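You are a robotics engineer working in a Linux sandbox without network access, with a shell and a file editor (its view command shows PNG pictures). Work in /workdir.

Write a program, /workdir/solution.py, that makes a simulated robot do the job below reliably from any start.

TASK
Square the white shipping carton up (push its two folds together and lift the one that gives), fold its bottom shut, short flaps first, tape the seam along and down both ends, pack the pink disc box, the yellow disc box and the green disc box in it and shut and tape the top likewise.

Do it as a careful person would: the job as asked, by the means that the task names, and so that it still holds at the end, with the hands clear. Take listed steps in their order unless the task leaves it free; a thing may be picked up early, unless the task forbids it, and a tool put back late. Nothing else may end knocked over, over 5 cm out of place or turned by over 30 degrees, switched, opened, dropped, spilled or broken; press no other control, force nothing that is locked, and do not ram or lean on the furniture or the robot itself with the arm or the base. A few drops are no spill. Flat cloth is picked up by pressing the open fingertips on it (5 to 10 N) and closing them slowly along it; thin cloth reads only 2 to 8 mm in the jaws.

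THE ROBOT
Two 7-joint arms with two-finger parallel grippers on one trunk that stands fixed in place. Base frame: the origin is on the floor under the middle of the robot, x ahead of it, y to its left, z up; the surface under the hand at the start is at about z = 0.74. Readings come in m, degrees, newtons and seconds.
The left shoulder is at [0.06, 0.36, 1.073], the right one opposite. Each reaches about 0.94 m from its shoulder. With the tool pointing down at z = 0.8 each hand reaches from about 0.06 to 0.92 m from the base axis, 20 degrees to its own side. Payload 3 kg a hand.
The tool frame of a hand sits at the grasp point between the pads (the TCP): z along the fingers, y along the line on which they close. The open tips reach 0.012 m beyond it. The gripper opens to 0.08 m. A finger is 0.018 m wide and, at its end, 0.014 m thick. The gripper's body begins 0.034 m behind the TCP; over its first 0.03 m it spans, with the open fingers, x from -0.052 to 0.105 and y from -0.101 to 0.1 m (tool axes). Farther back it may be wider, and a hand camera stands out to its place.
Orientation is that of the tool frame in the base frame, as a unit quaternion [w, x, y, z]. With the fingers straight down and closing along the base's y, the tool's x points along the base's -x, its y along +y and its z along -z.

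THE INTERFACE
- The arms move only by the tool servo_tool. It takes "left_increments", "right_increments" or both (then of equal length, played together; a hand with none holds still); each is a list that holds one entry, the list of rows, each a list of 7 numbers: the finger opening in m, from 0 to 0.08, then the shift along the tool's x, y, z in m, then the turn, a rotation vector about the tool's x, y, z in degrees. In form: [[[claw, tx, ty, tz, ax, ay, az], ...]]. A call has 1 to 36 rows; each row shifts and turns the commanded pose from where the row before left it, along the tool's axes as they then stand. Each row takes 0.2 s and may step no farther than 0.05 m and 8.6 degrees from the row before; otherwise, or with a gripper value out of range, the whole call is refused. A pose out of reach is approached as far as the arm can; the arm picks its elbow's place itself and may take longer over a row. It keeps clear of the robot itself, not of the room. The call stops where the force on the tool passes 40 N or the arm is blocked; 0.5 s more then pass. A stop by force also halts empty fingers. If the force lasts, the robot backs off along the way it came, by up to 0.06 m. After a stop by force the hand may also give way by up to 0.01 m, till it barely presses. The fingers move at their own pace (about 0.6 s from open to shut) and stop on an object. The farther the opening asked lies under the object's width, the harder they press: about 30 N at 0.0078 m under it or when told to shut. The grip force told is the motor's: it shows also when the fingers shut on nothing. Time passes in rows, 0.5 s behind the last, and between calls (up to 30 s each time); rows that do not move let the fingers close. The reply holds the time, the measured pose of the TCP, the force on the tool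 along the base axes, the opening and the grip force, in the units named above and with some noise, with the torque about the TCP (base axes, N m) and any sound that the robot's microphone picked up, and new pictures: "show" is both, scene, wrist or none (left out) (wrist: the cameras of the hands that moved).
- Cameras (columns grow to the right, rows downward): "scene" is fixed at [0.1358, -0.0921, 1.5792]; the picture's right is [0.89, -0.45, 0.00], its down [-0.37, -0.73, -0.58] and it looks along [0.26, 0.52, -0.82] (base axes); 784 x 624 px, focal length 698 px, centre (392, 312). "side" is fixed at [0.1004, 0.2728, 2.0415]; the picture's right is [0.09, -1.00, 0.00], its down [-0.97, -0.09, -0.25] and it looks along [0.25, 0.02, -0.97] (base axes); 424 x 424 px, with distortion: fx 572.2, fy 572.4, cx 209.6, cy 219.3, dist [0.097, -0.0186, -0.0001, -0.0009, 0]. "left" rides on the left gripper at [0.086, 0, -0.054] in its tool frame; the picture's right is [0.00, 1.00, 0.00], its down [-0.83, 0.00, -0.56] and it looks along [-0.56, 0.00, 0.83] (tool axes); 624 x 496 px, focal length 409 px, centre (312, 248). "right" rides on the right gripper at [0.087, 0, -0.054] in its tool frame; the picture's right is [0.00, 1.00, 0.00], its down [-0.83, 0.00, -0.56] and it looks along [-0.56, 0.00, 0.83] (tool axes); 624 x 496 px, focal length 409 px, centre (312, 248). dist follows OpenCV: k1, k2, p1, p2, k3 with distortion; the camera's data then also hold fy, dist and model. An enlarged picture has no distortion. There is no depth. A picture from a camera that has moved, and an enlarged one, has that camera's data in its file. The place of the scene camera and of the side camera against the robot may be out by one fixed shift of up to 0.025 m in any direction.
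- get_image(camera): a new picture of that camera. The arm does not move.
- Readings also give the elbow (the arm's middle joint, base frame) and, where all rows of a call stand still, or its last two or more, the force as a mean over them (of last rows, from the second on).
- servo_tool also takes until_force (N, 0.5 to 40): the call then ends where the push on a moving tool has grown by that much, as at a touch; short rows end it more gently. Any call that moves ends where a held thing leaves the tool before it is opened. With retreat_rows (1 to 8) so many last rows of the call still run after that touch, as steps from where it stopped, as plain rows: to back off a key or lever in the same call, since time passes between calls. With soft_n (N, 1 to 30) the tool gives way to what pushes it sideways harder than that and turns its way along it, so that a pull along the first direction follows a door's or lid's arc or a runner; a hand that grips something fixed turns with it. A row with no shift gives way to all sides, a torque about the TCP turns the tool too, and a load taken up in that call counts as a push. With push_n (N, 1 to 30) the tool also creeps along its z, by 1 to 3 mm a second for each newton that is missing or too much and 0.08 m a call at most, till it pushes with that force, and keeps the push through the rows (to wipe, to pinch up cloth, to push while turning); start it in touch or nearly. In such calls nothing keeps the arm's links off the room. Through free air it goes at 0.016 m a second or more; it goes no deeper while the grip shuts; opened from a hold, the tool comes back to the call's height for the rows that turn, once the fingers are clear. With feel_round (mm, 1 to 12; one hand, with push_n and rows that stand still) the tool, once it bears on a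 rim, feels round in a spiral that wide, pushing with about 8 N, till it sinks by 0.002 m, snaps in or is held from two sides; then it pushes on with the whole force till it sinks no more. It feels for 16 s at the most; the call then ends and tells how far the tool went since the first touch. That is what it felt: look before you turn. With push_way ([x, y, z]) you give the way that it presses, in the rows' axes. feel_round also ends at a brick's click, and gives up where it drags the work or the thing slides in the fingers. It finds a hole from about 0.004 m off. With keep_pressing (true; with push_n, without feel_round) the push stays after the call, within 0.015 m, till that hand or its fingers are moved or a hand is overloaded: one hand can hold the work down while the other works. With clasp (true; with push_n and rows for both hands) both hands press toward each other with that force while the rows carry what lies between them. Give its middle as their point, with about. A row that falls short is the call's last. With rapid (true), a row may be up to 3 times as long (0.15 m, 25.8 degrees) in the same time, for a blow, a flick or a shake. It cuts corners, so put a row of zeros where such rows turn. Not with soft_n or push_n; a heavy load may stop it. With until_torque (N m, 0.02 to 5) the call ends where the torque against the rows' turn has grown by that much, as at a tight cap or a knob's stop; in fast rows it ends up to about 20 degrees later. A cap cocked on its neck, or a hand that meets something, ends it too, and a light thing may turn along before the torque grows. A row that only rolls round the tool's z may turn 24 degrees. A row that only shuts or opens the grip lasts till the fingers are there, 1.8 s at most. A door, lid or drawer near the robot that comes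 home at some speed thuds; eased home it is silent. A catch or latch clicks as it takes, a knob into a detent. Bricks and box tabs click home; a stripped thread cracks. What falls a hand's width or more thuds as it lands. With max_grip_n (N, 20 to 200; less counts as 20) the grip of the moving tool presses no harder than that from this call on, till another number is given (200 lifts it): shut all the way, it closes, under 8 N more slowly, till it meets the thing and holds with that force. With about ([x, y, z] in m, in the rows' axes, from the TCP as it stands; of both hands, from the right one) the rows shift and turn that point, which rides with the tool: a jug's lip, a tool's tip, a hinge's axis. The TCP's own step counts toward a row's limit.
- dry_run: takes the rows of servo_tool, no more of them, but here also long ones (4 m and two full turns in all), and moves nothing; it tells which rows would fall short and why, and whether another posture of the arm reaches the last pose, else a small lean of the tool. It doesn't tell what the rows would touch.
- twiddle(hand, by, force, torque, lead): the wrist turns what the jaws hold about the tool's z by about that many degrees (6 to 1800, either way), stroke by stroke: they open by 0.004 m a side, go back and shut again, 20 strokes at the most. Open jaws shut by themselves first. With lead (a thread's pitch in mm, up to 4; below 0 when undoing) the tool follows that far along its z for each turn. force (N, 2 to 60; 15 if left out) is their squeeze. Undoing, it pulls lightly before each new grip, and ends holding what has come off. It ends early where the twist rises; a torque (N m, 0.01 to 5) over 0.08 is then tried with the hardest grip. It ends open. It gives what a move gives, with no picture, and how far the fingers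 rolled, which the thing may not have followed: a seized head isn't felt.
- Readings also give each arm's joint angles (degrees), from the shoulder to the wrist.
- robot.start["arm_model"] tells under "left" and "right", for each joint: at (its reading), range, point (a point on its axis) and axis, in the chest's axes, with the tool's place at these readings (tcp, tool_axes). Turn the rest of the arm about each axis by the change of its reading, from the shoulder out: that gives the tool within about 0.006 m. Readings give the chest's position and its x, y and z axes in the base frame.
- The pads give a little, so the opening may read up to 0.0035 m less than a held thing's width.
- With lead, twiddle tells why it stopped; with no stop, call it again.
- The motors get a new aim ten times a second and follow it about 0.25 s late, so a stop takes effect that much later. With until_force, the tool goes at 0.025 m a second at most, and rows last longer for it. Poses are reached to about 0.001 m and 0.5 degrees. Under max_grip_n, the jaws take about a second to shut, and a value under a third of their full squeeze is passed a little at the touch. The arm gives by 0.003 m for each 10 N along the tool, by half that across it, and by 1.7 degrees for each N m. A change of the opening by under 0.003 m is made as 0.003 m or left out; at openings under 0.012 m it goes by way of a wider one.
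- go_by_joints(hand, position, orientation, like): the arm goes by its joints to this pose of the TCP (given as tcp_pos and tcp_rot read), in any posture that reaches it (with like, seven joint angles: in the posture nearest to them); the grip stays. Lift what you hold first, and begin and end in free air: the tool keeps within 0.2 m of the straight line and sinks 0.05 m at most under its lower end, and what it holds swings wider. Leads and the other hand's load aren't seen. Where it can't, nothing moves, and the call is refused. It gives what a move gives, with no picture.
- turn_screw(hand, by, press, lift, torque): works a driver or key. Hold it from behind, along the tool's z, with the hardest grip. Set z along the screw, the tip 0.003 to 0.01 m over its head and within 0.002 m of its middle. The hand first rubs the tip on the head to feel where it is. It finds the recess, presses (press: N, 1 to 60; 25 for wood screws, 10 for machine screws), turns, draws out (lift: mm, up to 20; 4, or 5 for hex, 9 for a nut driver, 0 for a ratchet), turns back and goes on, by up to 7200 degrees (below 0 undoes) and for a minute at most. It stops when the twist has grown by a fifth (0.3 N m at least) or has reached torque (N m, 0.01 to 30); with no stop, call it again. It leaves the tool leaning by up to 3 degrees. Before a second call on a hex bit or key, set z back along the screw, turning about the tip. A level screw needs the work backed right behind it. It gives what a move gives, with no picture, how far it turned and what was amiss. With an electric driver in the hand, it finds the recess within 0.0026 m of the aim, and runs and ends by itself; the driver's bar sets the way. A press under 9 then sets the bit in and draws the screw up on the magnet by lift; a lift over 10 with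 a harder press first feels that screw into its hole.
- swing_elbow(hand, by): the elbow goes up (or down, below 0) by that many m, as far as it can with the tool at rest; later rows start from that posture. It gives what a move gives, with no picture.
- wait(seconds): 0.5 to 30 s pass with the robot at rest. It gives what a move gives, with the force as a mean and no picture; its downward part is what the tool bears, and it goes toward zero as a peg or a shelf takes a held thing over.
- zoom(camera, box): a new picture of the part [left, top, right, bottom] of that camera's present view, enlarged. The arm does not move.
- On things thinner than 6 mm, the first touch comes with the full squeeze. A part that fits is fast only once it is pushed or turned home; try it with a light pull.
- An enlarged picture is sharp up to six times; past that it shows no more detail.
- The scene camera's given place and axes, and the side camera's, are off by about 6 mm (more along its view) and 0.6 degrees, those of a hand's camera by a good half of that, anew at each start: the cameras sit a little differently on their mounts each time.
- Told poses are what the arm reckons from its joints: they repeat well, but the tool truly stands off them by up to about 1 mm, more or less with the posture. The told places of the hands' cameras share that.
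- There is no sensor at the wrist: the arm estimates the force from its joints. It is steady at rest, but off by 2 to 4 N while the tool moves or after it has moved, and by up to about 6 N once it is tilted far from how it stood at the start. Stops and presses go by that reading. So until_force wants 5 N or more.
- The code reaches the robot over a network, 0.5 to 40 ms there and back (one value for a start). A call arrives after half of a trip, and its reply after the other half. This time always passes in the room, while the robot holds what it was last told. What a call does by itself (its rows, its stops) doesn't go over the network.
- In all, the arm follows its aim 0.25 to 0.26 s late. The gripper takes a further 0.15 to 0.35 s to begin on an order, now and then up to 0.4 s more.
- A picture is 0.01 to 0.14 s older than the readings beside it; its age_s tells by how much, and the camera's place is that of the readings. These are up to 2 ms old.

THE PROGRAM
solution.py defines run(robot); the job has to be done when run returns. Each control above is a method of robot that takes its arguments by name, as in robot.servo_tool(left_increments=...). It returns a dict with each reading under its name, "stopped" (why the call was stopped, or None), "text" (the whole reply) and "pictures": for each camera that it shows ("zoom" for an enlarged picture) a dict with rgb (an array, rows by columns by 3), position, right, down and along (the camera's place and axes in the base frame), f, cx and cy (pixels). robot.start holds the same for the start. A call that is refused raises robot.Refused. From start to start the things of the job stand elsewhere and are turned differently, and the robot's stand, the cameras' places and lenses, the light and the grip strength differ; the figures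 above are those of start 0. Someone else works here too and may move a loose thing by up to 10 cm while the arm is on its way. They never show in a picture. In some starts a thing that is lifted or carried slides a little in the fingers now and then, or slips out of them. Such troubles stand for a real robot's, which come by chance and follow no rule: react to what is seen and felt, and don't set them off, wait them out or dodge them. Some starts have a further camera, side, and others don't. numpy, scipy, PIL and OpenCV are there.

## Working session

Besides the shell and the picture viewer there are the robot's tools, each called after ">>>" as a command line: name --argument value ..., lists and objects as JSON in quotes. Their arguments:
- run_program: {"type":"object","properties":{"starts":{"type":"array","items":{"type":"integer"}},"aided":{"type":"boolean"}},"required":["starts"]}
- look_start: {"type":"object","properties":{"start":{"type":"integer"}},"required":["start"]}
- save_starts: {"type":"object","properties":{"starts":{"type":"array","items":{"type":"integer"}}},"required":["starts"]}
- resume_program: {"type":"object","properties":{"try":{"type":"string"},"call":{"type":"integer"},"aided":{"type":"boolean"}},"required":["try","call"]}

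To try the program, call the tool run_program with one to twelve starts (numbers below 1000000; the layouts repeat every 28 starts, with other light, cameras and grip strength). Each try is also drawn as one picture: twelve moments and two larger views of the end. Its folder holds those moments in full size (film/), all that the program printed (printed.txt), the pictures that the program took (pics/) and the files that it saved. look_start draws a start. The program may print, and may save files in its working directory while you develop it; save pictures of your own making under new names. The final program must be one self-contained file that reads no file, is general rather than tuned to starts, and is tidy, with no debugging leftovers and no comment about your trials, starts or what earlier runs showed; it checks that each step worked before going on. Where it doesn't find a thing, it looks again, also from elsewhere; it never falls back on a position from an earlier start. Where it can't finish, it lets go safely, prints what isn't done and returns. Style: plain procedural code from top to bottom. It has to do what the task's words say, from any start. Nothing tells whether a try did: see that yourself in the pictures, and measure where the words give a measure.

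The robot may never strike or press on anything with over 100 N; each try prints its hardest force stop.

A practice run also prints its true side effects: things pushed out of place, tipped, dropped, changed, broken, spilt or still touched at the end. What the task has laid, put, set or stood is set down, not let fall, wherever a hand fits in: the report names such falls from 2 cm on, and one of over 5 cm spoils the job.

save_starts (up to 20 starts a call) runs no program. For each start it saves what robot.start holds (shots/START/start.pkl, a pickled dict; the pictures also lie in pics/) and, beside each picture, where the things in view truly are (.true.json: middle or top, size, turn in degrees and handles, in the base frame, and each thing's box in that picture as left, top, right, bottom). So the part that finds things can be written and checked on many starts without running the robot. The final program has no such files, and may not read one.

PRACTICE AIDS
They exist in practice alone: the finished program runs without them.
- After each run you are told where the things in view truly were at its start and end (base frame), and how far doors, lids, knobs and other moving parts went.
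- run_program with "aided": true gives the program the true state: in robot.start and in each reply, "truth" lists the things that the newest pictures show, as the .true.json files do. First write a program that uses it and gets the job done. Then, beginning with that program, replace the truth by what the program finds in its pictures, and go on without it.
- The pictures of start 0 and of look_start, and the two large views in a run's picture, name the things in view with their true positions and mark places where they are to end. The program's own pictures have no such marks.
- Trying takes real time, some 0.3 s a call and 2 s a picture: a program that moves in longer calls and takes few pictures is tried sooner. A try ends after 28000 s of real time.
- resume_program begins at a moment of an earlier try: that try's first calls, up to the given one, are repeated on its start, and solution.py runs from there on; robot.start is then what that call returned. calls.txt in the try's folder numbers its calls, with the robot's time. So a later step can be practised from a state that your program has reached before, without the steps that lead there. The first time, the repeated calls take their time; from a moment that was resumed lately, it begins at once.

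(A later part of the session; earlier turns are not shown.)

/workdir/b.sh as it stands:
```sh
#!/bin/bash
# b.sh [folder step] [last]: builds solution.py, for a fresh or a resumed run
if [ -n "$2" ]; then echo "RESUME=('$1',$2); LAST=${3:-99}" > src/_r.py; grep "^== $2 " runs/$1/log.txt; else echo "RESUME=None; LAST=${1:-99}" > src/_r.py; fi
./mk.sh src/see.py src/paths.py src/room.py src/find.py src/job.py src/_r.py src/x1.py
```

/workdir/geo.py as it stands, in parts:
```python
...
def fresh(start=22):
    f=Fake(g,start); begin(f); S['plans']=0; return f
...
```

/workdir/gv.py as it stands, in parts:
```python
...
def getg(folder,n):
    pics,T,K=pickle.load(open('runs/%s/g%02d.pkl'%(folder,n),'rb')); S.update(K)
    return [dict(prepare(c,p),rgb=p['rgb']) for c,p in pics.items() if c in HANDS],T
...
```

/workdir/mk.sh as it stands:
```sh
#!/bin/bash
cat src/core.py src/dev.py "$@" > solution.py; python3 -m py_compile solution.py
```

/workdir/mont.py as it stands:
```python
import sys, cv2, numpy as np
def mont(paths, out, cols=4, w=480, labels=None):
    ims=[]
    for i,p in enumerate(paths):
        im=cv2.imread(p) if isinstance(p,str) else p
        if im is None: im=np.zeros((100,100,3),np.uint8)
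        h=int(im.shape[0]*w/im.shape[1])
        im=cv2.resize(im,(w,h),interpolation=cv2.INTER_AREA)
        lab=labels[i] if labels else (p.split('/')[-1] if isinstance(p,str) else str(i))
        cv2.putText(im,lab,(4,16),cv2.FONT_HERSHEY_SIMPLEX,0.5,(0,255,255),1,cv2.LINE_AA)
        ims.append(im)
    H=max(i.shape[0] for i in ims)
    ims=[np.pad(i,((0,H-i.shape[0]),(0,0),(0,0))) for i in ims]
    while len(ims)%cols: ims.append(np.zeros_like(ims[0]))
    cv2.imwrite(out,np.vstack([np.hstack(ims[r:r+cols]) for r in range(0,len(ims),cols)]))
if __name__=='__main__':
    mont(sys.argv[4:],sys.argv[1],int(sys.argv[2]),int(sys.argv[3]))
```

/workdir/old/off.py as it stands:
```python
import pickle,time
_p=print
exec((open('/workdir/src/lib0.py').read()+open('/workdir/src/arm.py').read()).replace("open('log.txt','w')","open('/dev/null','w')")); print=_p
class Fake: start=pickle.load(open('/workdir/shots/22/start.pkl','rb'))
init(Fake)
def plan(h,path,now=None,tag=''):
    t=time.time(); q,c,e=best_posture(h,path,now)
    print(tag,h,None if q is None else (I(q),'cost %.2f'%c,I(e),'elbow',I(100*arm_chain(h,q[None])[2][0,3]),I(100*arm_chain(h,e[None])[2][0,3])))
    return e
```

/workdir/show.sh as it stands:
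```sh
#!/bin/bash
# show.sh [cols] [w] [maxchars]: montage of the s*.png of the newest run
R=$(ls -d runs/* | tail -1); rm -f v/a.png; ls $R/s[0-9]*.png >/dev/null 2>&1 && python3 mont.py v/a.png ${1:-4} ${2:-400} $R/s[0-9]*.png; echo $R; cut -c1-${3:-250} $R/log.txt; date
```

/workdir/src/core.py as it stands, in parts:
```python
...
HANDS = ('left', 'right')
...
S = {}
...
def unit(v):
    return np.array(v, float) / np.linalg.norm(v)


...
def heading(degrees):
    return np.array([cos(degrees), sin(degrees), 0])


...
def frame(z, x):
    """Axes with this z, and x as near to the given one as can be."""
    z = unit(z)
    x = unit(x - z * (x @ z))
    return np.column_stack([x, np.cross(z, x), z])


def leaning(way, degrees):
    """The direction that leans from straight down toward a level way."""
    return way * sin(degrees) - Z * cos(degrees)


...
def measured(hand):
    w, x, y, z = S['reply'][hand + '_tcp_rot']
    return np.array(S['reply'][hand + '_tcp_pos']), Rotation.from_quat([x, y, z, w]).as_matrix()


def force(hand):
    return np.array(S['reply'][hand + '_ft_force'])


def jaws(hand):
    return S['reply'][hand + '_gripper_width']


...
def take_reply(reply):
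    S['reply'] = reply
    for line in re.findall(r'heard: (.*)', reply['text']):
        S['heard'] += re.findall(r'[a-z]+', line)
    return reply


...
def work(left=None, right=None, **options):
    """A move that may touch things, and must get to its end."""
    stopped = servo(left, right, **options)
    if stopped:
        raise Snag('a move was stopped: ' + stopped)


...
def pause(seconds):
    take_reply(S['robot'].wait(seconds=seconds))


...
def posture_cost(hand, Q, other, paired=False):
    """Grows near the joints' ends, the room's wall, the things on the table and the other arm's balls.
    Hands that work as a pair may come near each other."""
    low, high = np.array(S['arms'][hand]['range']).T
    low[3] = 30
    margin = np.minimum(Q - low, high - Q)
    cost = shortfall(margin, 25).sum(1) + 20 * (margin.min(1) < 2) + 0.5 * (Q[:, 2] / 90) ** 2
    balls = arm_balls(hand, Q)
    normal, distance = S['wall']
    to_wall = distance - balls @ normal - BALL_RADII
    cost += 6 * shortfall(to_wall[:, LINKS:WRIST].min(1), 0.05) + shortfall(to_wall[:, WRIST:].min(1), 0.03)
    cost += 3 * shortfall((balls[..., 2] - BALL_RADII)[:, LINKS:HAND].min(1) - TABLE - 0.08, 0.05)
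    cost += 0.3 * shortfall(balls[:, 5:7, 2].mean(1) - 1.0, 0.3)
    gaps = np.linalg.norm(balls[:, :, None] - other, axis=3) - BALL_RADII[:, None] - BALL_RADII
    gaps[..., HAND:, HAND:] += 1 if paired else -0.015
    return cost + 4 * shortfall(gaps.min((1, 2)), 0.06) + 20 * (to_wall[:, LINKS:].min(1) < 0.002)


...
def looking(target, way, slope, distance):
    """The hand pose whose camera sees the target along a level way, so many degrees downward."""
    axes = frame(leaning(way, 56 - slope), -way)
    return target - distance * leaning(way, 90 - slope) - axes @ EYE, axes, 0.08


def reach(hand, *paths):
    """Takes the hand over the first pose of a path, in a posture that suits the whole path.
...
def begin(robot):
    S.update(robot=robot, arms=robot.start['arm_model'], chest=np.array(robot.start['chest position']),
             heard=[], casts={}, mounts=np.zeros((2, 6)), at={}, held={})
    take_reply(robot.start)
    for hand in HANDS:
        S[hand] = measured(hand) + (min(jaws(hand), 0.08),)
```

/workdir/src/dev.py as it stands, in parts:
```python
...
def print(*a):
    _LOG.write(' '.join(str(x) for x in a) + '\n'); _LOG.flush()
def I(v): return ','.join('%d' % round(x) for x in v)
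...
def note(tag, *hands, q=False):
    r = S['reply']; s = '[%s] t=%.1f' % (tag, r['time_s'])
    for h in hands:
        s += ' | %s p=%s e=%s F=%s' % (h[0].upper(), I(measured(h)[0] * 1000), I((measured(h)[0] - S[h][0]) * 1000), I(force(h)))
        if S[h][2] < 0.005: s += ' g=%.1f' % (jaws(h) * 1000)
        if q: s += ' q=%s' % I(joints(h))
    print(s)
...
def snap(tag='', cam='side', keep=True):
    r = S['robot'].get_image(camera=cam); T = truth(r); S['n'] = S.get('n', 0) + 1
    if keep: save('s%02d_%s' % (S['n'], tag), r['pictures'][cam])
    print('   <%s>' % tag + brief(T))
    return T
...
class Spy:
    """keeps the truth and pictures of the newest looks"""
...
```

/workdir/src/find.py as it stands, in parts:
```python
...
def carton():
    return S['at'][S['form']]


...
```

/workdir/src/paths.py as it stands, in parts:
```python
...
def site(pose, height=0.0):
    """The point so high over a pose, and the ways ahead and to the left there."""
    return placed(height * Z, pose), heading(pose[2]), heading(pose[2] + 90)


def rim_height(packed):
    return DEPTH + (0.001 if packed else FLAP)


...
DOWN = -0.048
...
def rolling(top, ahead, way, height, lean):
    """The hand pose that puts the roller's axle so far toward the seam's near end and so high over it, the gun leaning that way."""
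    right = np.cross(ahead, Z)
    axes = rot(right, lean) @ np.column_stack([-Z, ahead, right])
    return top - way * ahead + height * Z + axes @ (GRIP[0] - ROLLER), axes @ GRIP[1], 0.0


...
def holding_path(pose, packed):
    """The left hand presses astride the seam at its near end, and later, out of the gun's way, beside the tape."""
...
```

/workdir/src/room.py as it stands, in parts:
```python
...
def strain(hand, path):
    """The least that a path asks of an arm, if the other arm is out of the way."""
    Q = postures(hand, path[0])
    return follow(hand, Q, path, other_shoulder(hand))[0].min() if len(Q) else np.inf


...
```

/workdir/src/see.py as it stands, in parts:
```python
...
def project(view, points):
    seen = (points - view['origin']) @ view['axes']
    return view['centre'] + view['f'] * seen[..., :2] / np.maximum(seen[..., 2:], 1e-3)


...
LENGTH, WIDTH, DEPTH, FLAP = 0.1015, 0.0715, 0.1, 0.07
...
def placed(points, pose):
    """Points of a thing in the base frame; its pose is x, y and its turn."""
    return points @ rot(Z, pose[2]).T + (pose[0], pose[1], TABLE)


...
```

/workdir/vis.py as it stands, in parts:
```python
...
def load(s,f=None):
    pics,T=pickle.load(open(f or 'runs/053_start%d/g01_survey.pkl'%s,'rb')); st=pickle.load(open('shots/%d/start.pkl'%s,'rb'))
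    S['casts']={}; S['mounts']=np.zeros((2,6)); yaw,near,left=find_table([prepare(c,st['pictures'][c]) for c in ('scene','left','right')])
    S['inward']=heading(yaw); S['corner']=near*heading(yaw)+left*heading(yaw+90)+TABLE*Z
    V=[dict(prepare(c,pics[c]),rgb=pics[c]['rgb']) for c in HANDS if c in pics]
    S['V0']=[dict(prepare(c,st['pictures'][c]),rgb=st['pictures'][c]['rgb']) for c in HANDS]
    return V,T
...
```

```bash
cd /workdir; ls runs/066_start1/g*.pkl | wc -l; grep -E "^== (6|7|15)" runs/066_start{1,10,17}/log.txt; cat gv.py
```

```text
43
runs/066_start1/log.txt:== 6 tape the bottom t=292 call=96 g=11 cpu=37
runs/066_start1/log.txt:== 7 lay the carton down t=447 call=163 g=15 cpu=41
runs/066_start1/log.txt:== 15 tape the top t=813 call=328 g=39 cpu=57
runs/066_start10/log.txt:== 6 tape the bottom t=345 call=128 g=17 cpu=47
runs/066_start10/log.txt:== 7 lay the carton down t=542 call=225 g=25 cpu=54
runs/066_start10/log.txt:== 15 tape the top t=937 call=406 g=52 cpu=76
runs/066_start17/log.txt:== 6 tape the bottom t=289 call=95 g=11 cpu=39
runs/066_start17/log.txt:== 7 lay the carton down t=446 call=164 g=15 cpu=42
runs/066_start17/log.txt:== 15 tape the top t=914 call=383 g=50 cpu=71
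"""gv.py folder n [n...]: draws the noted poses into the looks of a run -> v/a.png"""
import sys,os; os.environ['OMP_NUM_THREADS']='1'
from vis import *
for f in ('paths','room'): exec(open('src/%s.py'%f).read())
def getg(folder,n):
    pics,T,K=pickle.load(open('runs/%s/g%02d.pkl'%(folder,n),'rb')); S.update(K)
    return [dict(prepare(c,p),rgb=p['rgb']) for c,p in pics.items() if c in HANDS],T
if __name__=='__main__':
    out=[]
    for n in sys.argv[2:]:
        V,T=getg(sys.argv[1],int(n.rstrip('-')))
        out+=draw(V,[] if n.endswith('-') else [(SHAPES[k],p) for k,p in S['at'].items() if k in SHAPES])
    if len(out)%2: out.append(out[0]*0)
    cv2.imwrite('v/a.png',np.vstack([np.hstack(out[i:i+2])[100:] for i in range(0,len(out),2)]))
```

```bash
cd /workdir; cat > t13.py <<'EOF'
"""t13.py folder:n:end ...: enlarged crops of the carton's ends in these looks"""
import sys; from gv import *
from mont import mont
ims=[];lab=[]
for a in sys.argv[1:]:
    folder,n,end=a.split(':'); end=int(end)
    V,T=getg(folder,int(n)); pose=S['at'][S['form']]
    P=placed(np.array([end*LENGTH,0,rim_height(S['form']=='standing carton')-0.02]),pose)
    v=V[0] if len(V)==1 else V[1]
    u=project(v,P); h=int(0.075*v['f']/np.linalg.norm(P-v['origin']))
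    im=cv2.getRectSubPix(v['rgb'][:,:,::-1].copy(),(2*h,2*h),tuple(float(x) for x in u)); ims.append(cv2.resize(im,(380,380),interpolation=cv2.INTER_CUBIC)); lab.append(a)
mont(ims,'v/a.png',4,380,lab)
EOF
python3 t13.py 066_start1:14:-1 066_start1:15:1 066_start1:42:-1 066_start1:43:1 066_start10:24:-1 066_start10:25:1 066_start17:14:-1 066_start17:15:1
```

```text
(no output)
```

View /workdir/v/a.png

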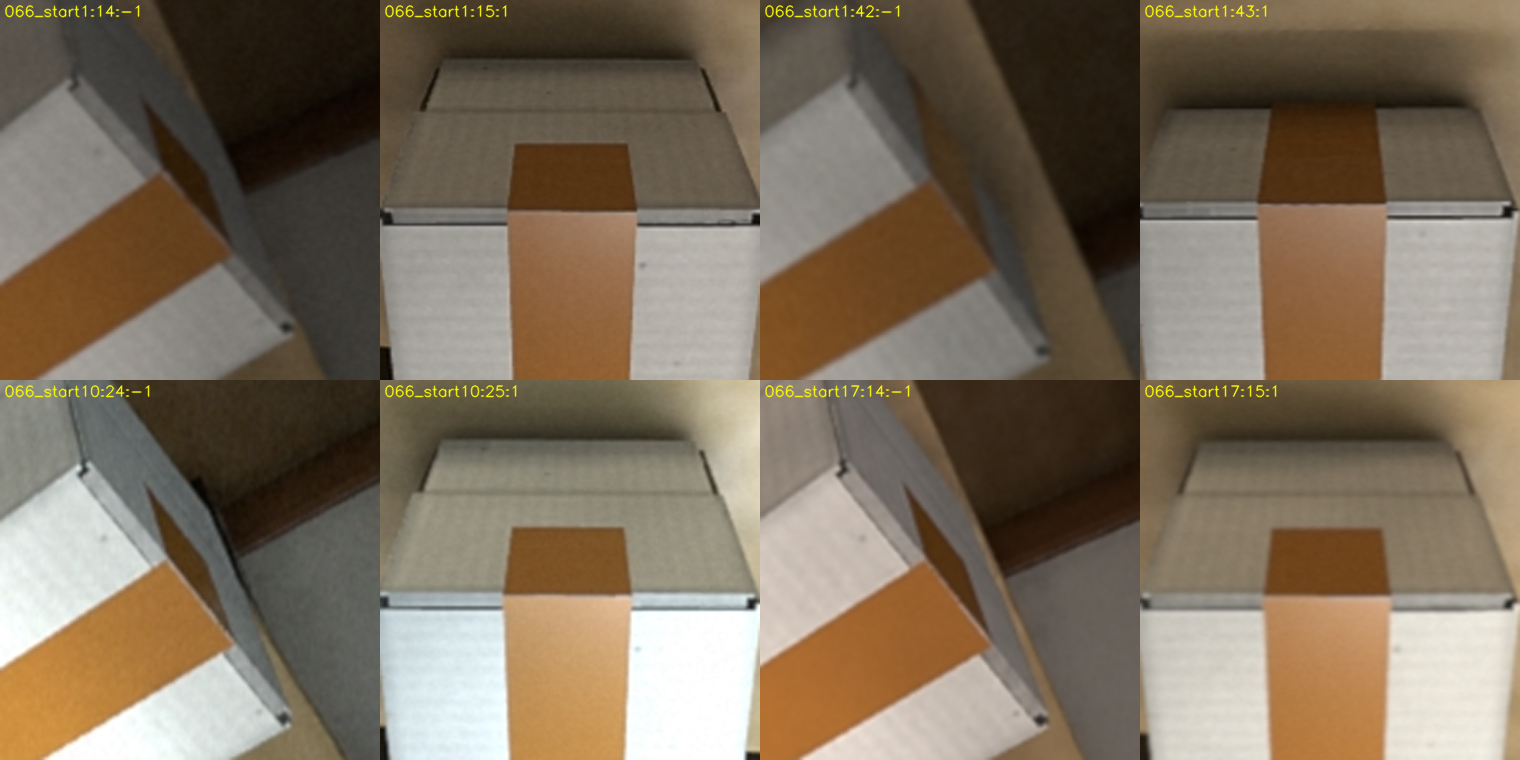

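```bash
cd /workdir; cat > src/x2.py <<'EOF'
def restore(robot, folder, k):
    S.update(pickle.load(open('/workdir/runs/%s/state%02d.pkl' % (folder, k), 'rb'))); S['robot'] = Spy(robot); take_reply(robot.start)
    for h in HANDS: S[h] = measured(h) + (0.0 if robot.start[h + '_finger_force'] > 10 else round(min(jaws(h), 0.08), 3),)
def rl(top,ahead,*keys,**o):
    S['heard']=[]
    work(right=[rolling(top, ahead, *key) for key in keys], step=0.004, turn=3, hold=3,**o)
    tq=np.array(S['reply']['right_torque'])@np.cross(ahead,Z)
    S['log'] += ' %s:%.0f,T%.1f%s%s' % (I(np.array(keys[-1][:2]) * 1e3), force('right') @ ahead, tq, ',g%.1f'%(jaws('right')*1e3) if jaws('right')>.022 else '', ' <'+''.join(w[0] for w in S['heard'])+'>' if S['heard'] else '')
def flush(t): print(t,S['log']); S['log']=''
def run(robot):
    restore(robot,'066_start9',6)
    top, ahead, left = site(carton(), rim_height(False) + 0.0015)
    S['log']=''
    for g in (60,200):
        rl(top,ahead,(-0.13,DOWN,-8),max_grip_n=g); pause(1); print(g,S['reply']['right_finger_force'])
    for L,h in ((20,-0.05),(28,-0.03),(15,-0.012)):
        rl(top,ahead,(-0.13,h,L))
        for way in np.arange(-0.121,-0.1045,0.0015):
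            rl(top,ahead,(way,h,L))
            if 'rip' in S['heard']: break
        rl(top,ahead,(-0.12,h,L)); flush(L)
    rl(top,ahead,(-0.115,0.007,8),(-.106,.014,5),(-.093,.014,0))
    for w in np.arange(-0.095,0.001,0.005): rl(top,ahead,(w,.0095,np.interp(w,(-.1,0),(0,-18))))
    flush('top')
    holding=holding_path(carton(),False)
    work(left=holding[1:5], step=0.02); work(left=holding[5], step=0.004, hold=2)
    for w in np.arange(0.005,0.1,0.005): rl(top,ahead,(w,.009,np.interp(w,(0,.096),(-18,36))))
    flush('top')
    rl(top, ahead, (0.104, 0.009, 40), (0.113, 0.006, 45), (0.12, 0.003, 50))
    for L,h in ((56,-0.012),(66,-0.03),(76,-0.05)):
        rl(top,ahead,(0.12,h,L))
        for way in np.arange(0.117,0.1,-0.0015):
            rl(top,ahead,(way,h,L))
            if 'rip' in S['heard']: break
        rl(top,ahead,(0.118,h,L)); flush(L)
    note('end','right',q=True)
EOF
./mk.sh src/see.py src/paths.py src/room.py src/find.py src/job.py src/x2.py
```

```text
(no output)
```

>>> resume_program --try "066_start9" --call 130

```text
start 9: the program ran to its end; ended at 575 s after 123 calls; force stops 0; side effects: order front bottom is still touched; tape gun is still touched; picture: runs/074_start9/film.png
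truly, at the start (base frame, m): disc box middle [0.486, 0.357, 0.778], turned 166.0 degrees; white shipping carton inside top [0.646, 0.228, 0.813], turned -149.0 degrees; disc box middle [0.608, 0.516, 0.778], turned -154.0 degrees; disc box middle [0.692, 0.419, 0.778], turned 119.0 degrees; white shipping carton right wall middle [0.524, 0.101, 0.744], turned to 2.0 degrees (shut 90.0, open 0.0); white shipping carton right bottom flap middle [0.481, 0.171, 0.744], turned to -0.0 degrees (shut 90.0, open 0.0); white shipping carton back wall middle [0.549, 0.117, 0.75], turned to 178.0 degrees (shut 90.0, open 0.0); white shipping carton right top flap middle [0.566, 0.031, 0.744], turned to -0.0 degrees (shut 90.0, open 0.0); white shipping carton back bottom flap middle [0.505, 0.19, 0.75], turned to 0.0 degrees (shut 90.0, open 0.0); white shipping carton back top flap middle [0.594, 0.044, 0.75], turned to 0.0 degrees (shut 90.0, open 0.0); white shipping carton front bottom flap middle [0.624, 0.263, 0.741], turned to 0.0 degrees (shut 90.0, open 0.0); red tape gun middle [0.611, -0.092, 0.769], turned 2.0 degrees; white shipping carton left bottom flap middle [0.652, 0.275, 0.747], turned to 0.0 degrees (shut 90.0, open 0.0); white shipping carton front top flap middle [0.713, 0.117, 0.741], turned to 0.0 degrees (shut 90.0, open 0.0); white shipping carton left wall middle [0.694, 0.205, 0.747], turned to 2.0 degrees (shut 90.0, open 0.0)
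truly, at the end (base frame, m): white shipping carton middle [0.551, 0.154, 0.86], turned -175.0 degrees; disc box middle [0.447, 0.357, 0.778], turned 166.0 degrees; white shipping carton inside top [0.557, 0.082, 0.905], turned -175.0 degrees; disc box middle [0.608, 0.516, 0.778], turned -154.0 degrees; disc box middle [0.692, 0.419, 0.778], turned 119.0 degrees; white shipping carton front bottom flap middle [0.554, 0.118, 0.91], turned to 90.3 degrees (shut 90.0, open 0.0); red tape gun middle [0.318, 0.062, 0.94], turned 4.0 degrees; white shipping carton left bottom flap middle [0.623, 0.088, 0.907], turned to 90.0 degrees (shut 90.0, open 0.0); white shipping carton back bottom flap middle [0.56, 0.046, 0.91], turned to 89.8 degrees (shut 90.0, open 0.0); white shipping carton right bottom flap middle [0.491, 0.076, 0.907], turned to 90.0 degrees (shut 90.0, open 0.0); white shipping carton left wall middle [0.658, 0.091, 0.86], turned to 89.7 degrees (shut 90.0, open 0.0); white shipping carton back wall middle [0.563, 0.011, 0.86], turned to 90.3 degrees (shut 90.0, open 0.0); white shipping carton front top flap middle [0.551, 0.153, 0.775], turned to 1.0 degrees (shut 90.0, open 0.0); white shipping carton right wall middle [0.456, 0.073, 0.86], turned to 89.7 degrees (shut 90.0, open 0.0); white shipping carton left top flap middle [0.658, 0.091, 0.778], turned to 0.0 degrees (shut 90.0, open 0.0); white shipping carton back top flap middle [0.563, 0.011, 0.775], turned to 0.8 degrees (shut 90.0, open 0.0)
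truly, parts that move: white shipping carton right wall turns from 90 (shut) to 0 (open) degrees: 2 at the start, 2 to 89.9 on the way, 89.7 at the end; white shipping carton right bottom flap turns from 90 (shut) to 0 (open) degrees: -0 at the start, -0 to 90 on the way, 90 at the end; white shipping carton back wall turns from 90 (shut) to 0 (open) degrees: 178 at the start, 90.1 to 178 on the way, 90.3 at the end; white shipping carton right top flap turns from 90 (shut) to 0 (open) degrees: -0 at the start, -0 to 1.1 on the way, 0.9 at the end; white shipping carton back bottom flap turns from 90 (shut) to 0 (open) degrees: 0 at the start, 0 to 90.3 on the way, 89.8 at the end; white shipping carton back top flap turns from 90 (shut) to 0 (open) degrees: 0 at the start, 0 to 1.3 on the way, 0.8 at the end; white shipping carton front bottom flap turns from 90 (shut) to 0 (open) degrees: 0 at the start, 0 to 90.3 on the way, 90.3 at the end; white shipping carton left bottom flap turns from 90 (shut) to 0 (open) degrees: 0 at the start, 0 to 90 on the way, 90 at the end
```

```bash
cd /workdir; ./show.sh 2 700 750
```

```text
runs/074_start9
60 22.7
200 21.9
20  -130,-48:-2,T-0.2 -130,-48:-2,T-0.2 -130,-50:-1,T-0.1 -121,-50:1,T-0.1 -120,-50:3,T0.2 -118,-50:4,T0.4 -116,-50:7,T0.5 -115,-50:7,T0.5 -113,-50:7,T0.7,g22.2 -112,-50:8,T0.6,g22.2 -110,-50:7,T0.6,g22.6 -109,-50:7,T0.5,g22.6 -107,-50:6,T0.7,g22.9 -106,-50:6,T0.7,g22.9 -120,-50:-1,T-0.2
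28  -130,-30:-2,T-0.3 -121,-30:-1,T-0.2 -120,-30:1,T-0.0 -118,-30:3,T0.3 -116,-30:3,T0.4 -115,-30:5,T0.5 -113,-30:4,T0.6 -112,-30:5,T0.6,g22.2 -110,-30:5,T0.5,g22.2 -109,-30:5,T0.6,g22.6 -107,-30:4,T0.7,g22.6 -106,-30:5,T0.7,g22.6 -120,-30:-1,T-0.0
15  -130,-12:-0,T-0.3 -121,-12:-1,T-0.1 -120,-12:0,T-0.3 -118,-12:2,T-0.3 -116,-12:1,T-0.3 -115,-12:1,T0.1 -113,-12:4,T0.2 -112,-12:4,T0.4 -110,-12:4,T0.5 <r> -120,-12:-1,T0.1
top  -93,14:-1,T-0.3 -95,10:-2,T-0.6 <r> -90,10:-1,T-0.2 -85,10:-0,T-0.3 <r> -80,10:0,T-0.4 -75,10:2,T-0.4 -70,10:2,T-0.5 -65,10:0,T-0.4 <r> -60,10:1,T-0.5 -55,10:1,T-0.4 -50,10:2,T-0.4 <r> -45,10:2,T-0.6 -40,10:1,T-0.5 -35,10:3,T-0.6 <r> -30,10:1,T-0.7 -25,10:2,T-0.6 -20,10:3,T-0.6 <r> -15,10:1,T-0.4 -10,10:1,T-0.5 -5,10:-1,T-0.6 <r> 0,10:2,T-0.6
top  5,9:2,T-0.6,g22.2 10,9:0,T-0.5,g22.2 <r> 15,9:1,T-0.5,g22.2 20,9:1,T-0.5,g22.2 25,9:3,T-0.5,g22.2 30,9:1,T-0.3,g22.2 <r> 35,9:1,T-0.2,g22.2 40,9:2,T-0.3 45,9:0,T0.1 50,9:1,T0.1 55,9:-0,T0.2 <r> 60,9:1,T0.4 65,9:1,T0.1 70,9:1,T0.3 75,9:0,T0.4 <r> 80,9:-0,T0.4 85,9:2,T0.4 90,9:1,T0.2 <r> 95,9:1,T0.4
56  120,3:-0,T-0.2 120,-12:1,T-0.3 117,-12:-0,T-0.3 116,-12:-4,T-0.4 114,-12:-4,T-0.6 112,-12:-5,T-0.7,g22.2 111,-12:-6,T-0.6,g22.2 110,-12:-5,T-0.8,g22.6 108,-12:-5,T-0.7,g22.6 106,-12:-4,T-0.7,g22.9 105,-12:-5,T-0.8,g22.9 104,-12:-6,T-0.7,g23.3 102,-12:-7,T-0.7,g23.3 100,-12:-6,T-0.7,g23.7 118,-12:0,T-0.3,g23.7
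66  120,-30:0,T-0.2,g23.7 117,-30:-2,T-0.2,g23.7 116,-30:-2,T-0.4,g23.7 114,-30:-1,T-0.3,g23.7 112,-30:-0,T-0.4,g23.7 111,-30:-1,T-0.2,g23.7 110,-30:-1,T-0.0,g23.7 108,-30:-2,T-0.2,g23.7 106,-30:-1,T-0.3,g23.7 105,-30:-3,T-0.6,g23.7 104,-30:-7,T-0.7,g23.7 <r> 118,-30:-1,T-0.3,g23.7
76  120,-50:0,T-0.3,g23.7 117,-50:-2,T-0.2,g23.7 116,-50:-0,T-0.3,g23.7 114,-50:-1,T-0.2,g23.7 112,-50:-1,T-0.3,g23.7 111,-50:-2,T-0.4,g23.7 110,-50:-2,T-0.3,g23.7 108,-50:-4,T-0.5,g23.7 106,-50:-5,T-0.7,g23.7 105,-50:-8,T-0.9,g23.7 104,-50:-8,T-0.8,g24.1 102,-50:-6,T-0.7,g24.1 100,-50:-8,T-0.7,g24.4 118,-50:2,T-0.2,g24.4
[end] t=575.2 | R p=275,57,938 e=0,1,3 F=2,-1,-7 g=24.4 q=20,4,30,161,146,73,-69
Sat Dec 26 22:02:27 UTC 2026
```

```bash
cd /workdir; cat > t14.py <<'EOF'
import sys; from gv import *
from mont import mont
ims=[]
for folder,n,k in (('066_start9',18,0),('066_start2',18,0),('066_start9',1,1),('066_start2',1,1),('066_start10',1,1),('066_start17',1,1)):
    V,T=getg(folder,n); 
    if 'red tape gun' not in T: continue
    v=V[min(k,len(V)-1)]; P=np.array(T['red tape gun']['centre'])+0.03*heading(T['red tape gun']['yaw'])
    u=project(v,P); h=int(0.16*v['f']/np.linalg.norm(P-v['origin']))
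    im=cv2.getRectSubPix(v['rgb'][:,:,::-1].copy(),(2*h,2*h),tuple(float(x) for x in u)); ims.append(cv2.resize(im,(500,500),interpolation=cv2.INTER_CUBIC))
mont(ims,'v/a.png',3,500)
EOF
python3 t14.py; python3 - <<'EOF'
import pickle,glob
print(open('/workdir/shots/9/pics/000_scene.true.json').read()[:10] if 0 else '')
import json
for f in glob.glob('/workdir/shots/9/pics/*scene*.true.json'):
    for t in json.load(open(f)) if isinstance(json.load(open(f)),list) else json.load(open(f)).get('things',[]):
        if 'gun' in t['name']: print(t)
EOF
```

```text
{'name': 'red tape gun', 'centre': [0.611, -0.092, 0.769], 'size': [0.307, 0.125, 0.058], 'yaw': 2.0, 'tilt': 0, 'foot_top_z': [0.74, 0.798], 'handles': [[0.519, -0.113, 0.769]], 'box': [94, 524, 305, 624]}Traceback (most recent call last):
  File "/workdir/t14.py", line 7, in <module>
    v=V[min(k,len(V)-1)]; P=np.array(T['red tape gun']['centre'])+0.03*heading(T['red tape gun']['yaw'])
      ~^^^^^^^^^^^^^^^^^
IndexError: list index out of range
```

View /workdir/v/a.png

```text
The path /workdir/v/a.png does not exist. Please provide a valid path.
```

```bash
cd /workdir; sed -i "s/if 'red tape gun' not in T: continue/if 'red tape gun' not in T or not V: continue/; s/('066_start9',18,0),('066_start2',18,0)/('066_start9',17,0),('066_start9',19,0),('066_start2',17,0)/" t14.py; python3 t14.py
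```

```text
(no output)
```

View /workdir/v/a.png

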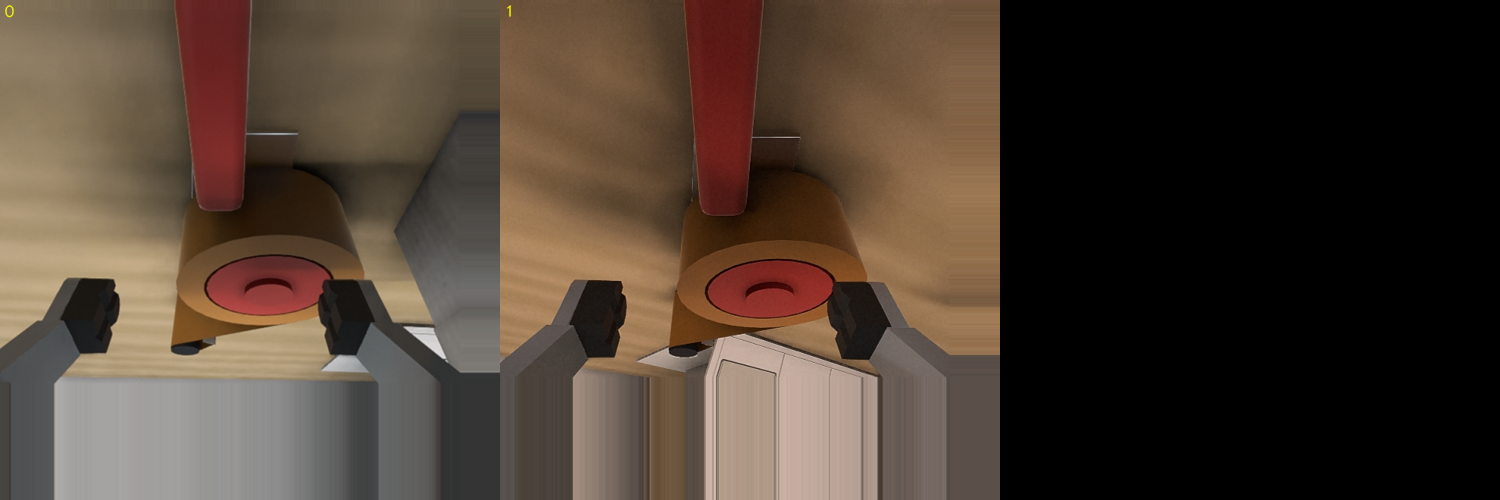

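```bash
cd /workdir; cat geo.py | head -30; cat t5.py; cat > t15.py <<'EOF'
import sys,os; os.environ['OMP_NUM_THREADS']='1'
from geo import *
fresh(9); S['wall']=(np.array([0,1.,0]),3.)
def tp(pose,packed,far,near):
    top, ahead, _ = site(pose, rim_height(packed) + 0.0015)
    keys=[(-0.13,-0.042,far),(-0.1,0.01,far),(0,0.01,-15),(0.1,0.01,36),(0.12,-0.01,near),(0.115,-0.042,near),(0.115,-0.042,30)]
    return [rolling(top,ahead,*k) for k in keys]
import builtins
for arg in sys.argv[1:]:
    p,far,near=map(float,arg.split(','))
    rolling.__globals__['GRIP']=(np.array([-0.03,-0.0185,0.031]),frame(leaning(X,p),-X))
    print('pitch',p,'far',far,'near',near)
    for y in (0.04,0.13):
        print('  y',y,' | '.join('%d: '%(x*100)+''.join(str(int(min(9,2*strain('right',tp(np.array([x,y,yaw]),True,far,near))))) for yaw in range(-36,31,6)) for x in (0.44,0.5,0.56,0.62,0.68)))
EOF
(python3 t15.py 12,-8,56 12,0,76 0,0,76 > /tmp/a.txt &  python3 t15.py -10,0,76 -16,0,76 -16,0,84 > /tmp/b.txt; wait; cat /tmp/a.txt /tmp/b.txt)
```

```text
import numpy as np, itertools
from off import load
g,_=load(quiet=True); globals().update({k:v for k,v in g.items() if k not in ('print',)})
def box(x,y,z,R=np.eye(3),t=np.zeros(3),name=''):
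    lo,hi=np.array([x,y,z]).T; return (t+R@((lo+hi)/2),R,(hi-lo)/2,name)
def hand(pose,fingers=True):
    p,R,o=pose
    b=[((-.021,.021),(-.102,.102),(-.064,-.034),'body'),((-.03,.03),(-.1,.1),(-.1,-.064),'body2'),((-.052,-.02),(-.022,.022),(-.08,-.045),'block'),
       ((.075,.111),(-.019,.019),(-.085,-.05),'cam'),((.03,.09),(-.008,.008),(-.115,-.075),'stalk'),((-.045,.045),(-.045,.045),(-.29,-.1),'link')]
    if fingers: b+=[((-.009,.009),(o/2,o/2+.014),(-.034,.012),'f1'),((-.009,.009),(-o/2-.014,-o/2),(-.034,.012),'f2')]
    return [box(x,y,z,R,p,n) for x,y,z,n in b]
U=np.array([v for v in itertools.product(np.linspace(-1,1,11),repeat=3) if sum(abs(np.array(v))==1)>=2])
def pts(b): return b[0]+(U*b[2])@b[1].T
def sd(P,b):
    q=np.abs((P-b[0])@b[1])-b[2]; return np.linalg.norm(np.maximum(q,0),axis=1)+np.minimum(q.max(1),0)
def sat(a,b):
    ax=np.vstack([a[1].T,b[1].T,np.cross(a[1].T[:,None],b[1].T[None]).reshape(-1,3)]); n=np.linalg.norm(ax,axis=1); ax=ax[n>1e-6]/n[n>1e-6,None]
    return (np.abs(ax@(a[0]-b[0]))-np.abs(ax@a[1])@a[2]-np.abs(ax@b[1])@b[2]).max()
def gap(A,B): return min((round(sat(a,b)*1000,1),a[3],b[3]) for a in A for b in B)
def flap(rim,inward,half,width,angle,drop=0,name='flap'):
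    d=sin(angle)*inward+cos(angle)*Z; side=np.cross(Z,inward); R=np.column_stack([d,side,np.cross(d,side)])
    return box((0,.07),(-width,width),(-.0015,.0015),R,rim-half*inward-drop*Z,name)
def walls(rim,ahead,h=0.1):
    R=np.column_stack([ahead,np.cross(Z,ahead),Z])
    return [box((-.103,.103),(s*.0715-.0015,s*.0715+.0015),(-h,0),R,rim,'long') for s in (1,-1)]+[box((s*.1015-.0015,s*.1015+.0015),(-.073,.073),(-h,-.0035),R,rim,'short') for s in (1,-1)]
from off import Fake
NB='col s1 s2 sh up el el f3 f2 b13 b6 b0 wr t245 t2 t15 hb hb hb cam tip'.split()
def fresh(start=22):
    f=Fake(g,start); begin(f); S['plans']=0; return f
def why(hand,track,other=None):
import os; os.environ['OMP_NUM_THREADS']='1'; os.environ['OPENBLAS_NUM_THREADS']='1'
os.system('./b.sh')
from geo import *
from lay import things
import pickle,time,sys
from multiprocessing import Pool
def setup(s):
    f=fresh(s); st=f.start; S['casts']={}; S['mounts']=np.zeros((2,6))
    V=[prepare(c,st['pictures'][c]) for c in ('scene','left','right')]
    yaw,near,left=find_table(V); S['inward']=heading(yaw); S['corner']=near*heading(yaw)+left*heading(yaw+90)+TABLE*Z; S['wall']=(heading(yaw+90),left+.012)
    T,B=things(s); A=S['at']={c:np.r_[b['centre'][:2],b['yaw']] for c,b in zip(COLOURS,B)}; A['wall']=np.r_[S['corner'][:2],yaw]
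    sh,sp=SHAPES['leaflet'],SPOTS['leaflet']; A['leaflet']=best_fit(V[1:],sh,search(V,sp,table_places(.013,.3,.65),yaw+np.arange(-25,26,5)))
    if s<12:
        pics,_=pickle.load(open('runs/053_start%d/g01_survey.pkl'%s,'rb')); A['leaflet']=spot('leaflet',None,[prepare(c,pics[c]) for c in HANDS])[0]
    if s==19: A['leaflet']=np.array([.8,.2,0])
    g=T.get('red tape gun'); sh,sp=SHAPES['tape gun'],SPOTS['tape gun']
    A['tape gun']=np.r_[g['centre'][:2],g['yaw']] if g else best_fit(V[1:],sh,search(V,sp,table_places(.013),yaw+np.arange(-40,41,5)))
    c=T['white shipping carton']; A['flat carton']=np.r_[(np.array(c['centre'])+0.07*heading(c['yaw']))[:2],c['yaw']+90]
    return f
def job(s):
    setup(s); t=time.time(); A=S['at']; K=[1e3,1e3,1]; o='%2d'%s
    try:
        w=choose_work_place(); o+=' | work %s %s %.0fs'%(I(w*K),S['dbg'],time.time()-t); t=time.time()
        p=choose_flat_place(A['flat carton'],w); o+=' | flat %s>%s %s %.0fs'%(I(A['flat carton']*K),I(p*K),S['dbg'],time.time()-t)
        return o,dict(A,work=w,target=p)
    except Snag as e: return o+' none',dict(A)
if __name__=='__main__':
    L=[int(a) for a in sys.argv[1:]] or range(28)
    R=[]
    with Pool(2) as P:
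        for r in P.imap(job,L,1): R.append(r); print(r[0],flush=True)
    pickle.dump({s:r[1] for s,r in zip(L,R)},open('v/places.pkl','wb'))
pitch 12.0 far -8.0 near 56.0
  y 0.04 44: 999999432291 | 50: 999999111100 | 56: 999991000099 | 62: 999910029999 | 68: 999109999999
  y 0.13 44: 999999910000 | 50: 999999100009 | 56: 999991002999 | 62: 999990999999 | 68: 999999999999
pitch 12.0 far 0.0 near 76.0
  y 0.04 44: 999999999999 | 50: 999999555555 | 56: 999995555544 | 62: 999955444999 | 68: 999654999999
  y 0.13 44: 999999955555 | 50: 999999655544 | 56: 999999544499 | 62: 999995599999 | 68: 999969999999
pitch 0.0 far 0.0 near 76.0
  y 0.04 44: 999997777776 | 50: 999777777666 | 56: 999766666669 | 62: 997666666999 | 68: 977666999999
  y 0.13 44: 999997666666 | 50: 999977666666 | 56: 999776666699 | 62: 999766699999 | 68: 997769999999
pitch -10.0 far 0.0 near 76.0
  y 0.04 44: 999999999999 | 50: 999999999999 | 56: 999999999999 | 62: 999999999999 | 68: 999999999999
  y 0.13 44: 999999999999 | 50: 999999999999 | 56: 999999999999 | 62: 999999999999 | 68: 999999999999
pitch -16.0 far 0.0 near 76.0
  y 0.04 44: 999999999999 | 50: 999999999999 | 56: 999999999999 | 62: 999999999999 | 68: 999999999999
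  y 0.13 44: 999999999999 | 50: 999999999999 | 56: 999999999999 | 62: 999999999999 | 68: 999999999999
pitch -16.0 far 0.0 near 84.0
  y 0.04 44: 999999999999 | 50: 999999999999 | 56: 999999999999 | 62: 999999999999 | 68: 999999999999
  y 0.13 44: 999999999999 | 50: 999999999999 | 56: 999999999999 | 62: 999999999999 | 68: 999999999999
```

```bash
cd /workdir; cp src/core.py /tmp/core_bak.py; cat off.py | head -20; sed -i 's/ - TABLE - 0.08, 0.05)/ - TABLE + 0.1, 0.05)/' src/core.py; ./b.sh; (python3 t15.py 12,0,76 12,0,68 0,0,76 > /tmp/a.txt &  python3 t15.py -10,0,76 -16,0,76 -16,0,84 > /tmp/b.txt; wait; cat /tmp/a.txt /tmp/b.txt); cp /tmp/core_bak.py src/core.py
```

```text
"""Kinematic stand-in: python3 off.py [start] runs solution.py without physics."""
import pickle,time,sys,numpy as np
from scipy.spatial.transform import Rotation
_p=print
class Refused(Exception): pass
class Fake:
    Refused=Refused
    def __init__(s,g,start):
        s.g=g; s.start=pickle.load(open('/workdir/shots/%d/start.pkl'%start,'rb')); s.t=0; s.n=0; s.offline=True
        s.q={h:np.array(s.start[h+'_joint angles'],float) for h in g['HANDS']}; s.w={h:0.08 for h in s.q}; s.cmd={}; s.watch=None
    def pose(s,h):
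        p,R=s.g['arm_chain'](h,s.q[h][None])[:2]; return p[0],Rotation.from_matrix(R[0]).as_matrix()
    def reply(s,text=''):
        s.n+=1; r=dict(stopped=None,text=text,time_s=s.t,pictures={})
        for h in s.q:
            p,R=s.pose(h); x,y,z,w=Rotation.from_matrix(R).as_quat()
            r.update({h+'_tcp_pos':p.tolist(),h+'_tcp_rot':[w,x,y,z],h+'_ft_force':[0,0,0],h+'_torque':[0,0,0],h+'_gripper_width':s.w[h],h+'_joint angles':s.q[h].tolist(),h+'_finger_force':0})
        return r
    def servo_tool(s,left_increments=None,right_increments=None,**k):
        inc={h:v[0] for h,v in (('left',left_increments),('right',right_increments)) if v}
pitch 12.0 far 0.0 near 76.0
  y 0.04 44: 999999999999 | 50: 999999211110 | 56: 999991000002 | 62: 999910000999 | 68: 999200999999
  y 0.13 44: 999999921110 | 50: 999999100000 | 56: 999999000199 | 62: 999991099999 | 68: 999919999999
pitch 12.0 far 0.0 near 68.0
  y 0.04 44: 999999999999 | 50: 999999211110 | 56: 999991000002 | 62: 999910000999 | 68: 999200999999
  y 0.13 44: 999999921110 | 50: 999999200000 | 56: 999999000199 | 62: 999991099999 | 68: 999919999999
pitch 0.0 far 0.0 near 76.0
  y 0.04 44: 999991111110 | 50: 999211000000 | 56: 999100000009 | 62: 991000001999 | 68: 910000999999
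  y 0.13 44: 999991000000 | 50: 999910000000 | 56: 999100000199 | 62: 999100099999 | 68: 991009999999
pitch -10.0 far 0.0 near 76.0
  y 0.04 44: 991110111000 | 50: 911000000000 | 56: 910000000009 | 62: 100000009999 | 68: 100000999999
  y 0.13 44: 999100000000 | 50: 991000000001 | 56: 911000000999 | 62: 210000099999 | 68: 100019999999
pitch -16.0 far 0.0 near 76.0
  y 0.04 44: 910000000000 | 50: 100000000000 | 56: 100000000019 | 62: 000000009999 | 68: 000001999999
  y 0.13 44: 991000000000 | 50: 910000000002 | 56: 100000000999 | 62: 100000099999 | 68: 000099999999
pitch -16.0 far 0.0 near 84.0
  y 0.04 44: 910000000000 | 50: 110000000000 | 56: 100000000019 | 62: 000000009999 | 68: 000001999999
  y 0.13 44: 991000000000 | 50: 910000000002 | 56: 110000000999 | 62: 100000099999 | 68: 000099999999
```

```bash
cd /workdir; cat > src/x2.py <<'EOF'
def run(robot):
    begin(Spy(robot)); S['wall']=(Y,3.0); S['work']=np.array([.55,.1,0])
    reach('right',[(np.array([.35,-.45,1.2]),frame(-Z,-X),.08)])
    for k,(p,t) in enumerate((((.42,.33,1.12),(0.05,0,.9)),((.3,.42,1.15),(0.05,0,.9)),((.5,.1,1.15),(0.05,0,.9)))):
        p,t=np.array(p),np.array(t); d=t-p; way=unit(d*(1,1,0)); slope=np.degrees(np.arctan2(-d[2],np.linalg.norm(d[:2])))
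        try: reach('left',*([looking(t,way,s,np.linalg.norm(d))] for s in (slope+12,slope+25,slope+35)))
        except Snag: print('no',k); continue
        snap('t%d'%k,'left'); note('l','left')
EOF
./mk.sh src/see.py src/paths.py src/room.py src/find.py src/job.py src/x2.py; python3 - <<'EOF'
import sys; sys.path.insert(0,'/workdir')
from mont import mont
mont(['/workdir/shots/%d/pics/000_right.png'%s for s in range(28)],'/workdir/v/b.png',7,260,[str(s) for s in range(28)])
EOF
```

```text
(no output)
```

>>> run_program --starts '[9]' --aided true

```text
start 9: the program ran to its end; ended at 15 s after 7 calls; force stops 0; side effects: none; picture: runs/075_start9/film.png
truly, at the start (base frame, m): disc box middle [0.486, 0.357, 0.778], turned 166.0 degrees; white shipping carton inside top [0.646, 0.228, 0.813], turned -149.0 degrees; disc box middle [0.608, 0.516, 0.778], turned -154.0 degrees; disc box middle [0.692, 0.419, 0.778], turned 119.0 degrees; white shipping carton right wall middle [0.524, 0.101, 0.744], turned to 2.0 degrees (shut 90.0, open 0.0); white shipping carton right bottom flap middle [0.481, 0.171, 0.744], turned to -0.0 degrees (shut 90.0, open 0.0); white shipping carton back wall middle [0.549, 0.117, 0.75], turned to 178.0 degrees (shut 90.0, open 0.0); white shipping carton right top flap middle [0.566, 0.031, 0.744], turned to -0.0 degrees (shut 90.0, open 0.0); white shipping carton back bottom flap middle [0.505, 0.19, 0.75], turned to 0.0 degrees (shut 90.0, open 0.0); white shipping carton back top flap middle [0.594, 0.044, 0.75], turned to 0.0 degrees (shut 90.0, open 0.0); white shipping carton front bottom flap middle [0.624, 0.263, 0.741], turned to 0.0 degrees (shut 90.0, open 0.0); red tape gun middle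 [0.611, -0.092, 0.769], turned 2.0 degrees; white shipping carton left bottom flap middle [0.652, 0.275, 0.747], turned to 0.0 degrees (shut 90.0, open 0.0); white shipping carton front top flap middle [0.713, 0.117, 0.741], turned to 0.0 degrees (shut 90.0, open 0.0); white shipping carton left wall middle [0.694, 0.205, 0.747], turned to 2.0 degrees (shut 90.0, open 0.0)
truly, at the end (base frame, m): disc box middle [0.486, 0.357, 0.778], turned 166.0 degrees; white shipping carton inside top [0.646, 0.228, 0.813], turned -149.0 degrees; disc box middle [0.608, 0.516, 0.778], turned -154.0 degrees; disc box middle [0.692, 0.419, 0.778], turned 119.0 degrees
truly, parts that move: white shipping carton right wall turns from 90 (shut) to 0 (open) degrees: 2 at the start, 2 to 2 on the way, 2 at the end; white shipping carton right bottom flap turns from 90 (shut) to 0 (open) degrees: -0 at the start, -0 to -0 on the way, -0 at the end; white shipping carton back wall turns from 90 (shut) to 0 (open) degrees: 178 at the start, 178 to 178 on the way, 178 at the end; white shipping carton right top flap turns from 90 (shut) to 0 (open) degrees: -0 at the start, -0 to -0 on the way, -0 at the end; white shipping carton back bottom flap turns from 90 (shut) to 0 (open) degrees: 0 at the start, 0 to 0 on the way, 0 at the end; white shipping carton back top flap turns from 90 (shut) to 0 (open) degrees: 0 at the start, 0 to 0 on the way, 0 at the end; white shipping carton front bottom flap turns from 90 (shut) to 0 (open) degrees: 0 at the start, 0 to 0 on the way, 0 at the end; white shipping carton left bottom flap turns from 90 (shut) to 0 (open) degrees: 0 at the start, 0 to 0 on the way, 0 at the end
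```

```bash
cd /workdir; ./show.sh 3 560 250
```

```text
runs/075_start9
     !! t=10.9 the left forearm leant on something, up to 27 N
     !! t=10.9 stopped in row 18 (left hand): the arm was blocked; the commanded pose is now the measured one
no 0
     !! t=13.0 the left forearm leant on something, up to 65 N
     !! t=13.0 stopped in row 3 (left hand): the arm was blocked (forearm on something outside); the commanded pose is now the measured one
no 1
   <t2>
[l] t=14.7 | L p=344,65,1211 e=0,0,0 F=0,-2,-2
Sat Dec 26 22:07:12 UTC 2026
```

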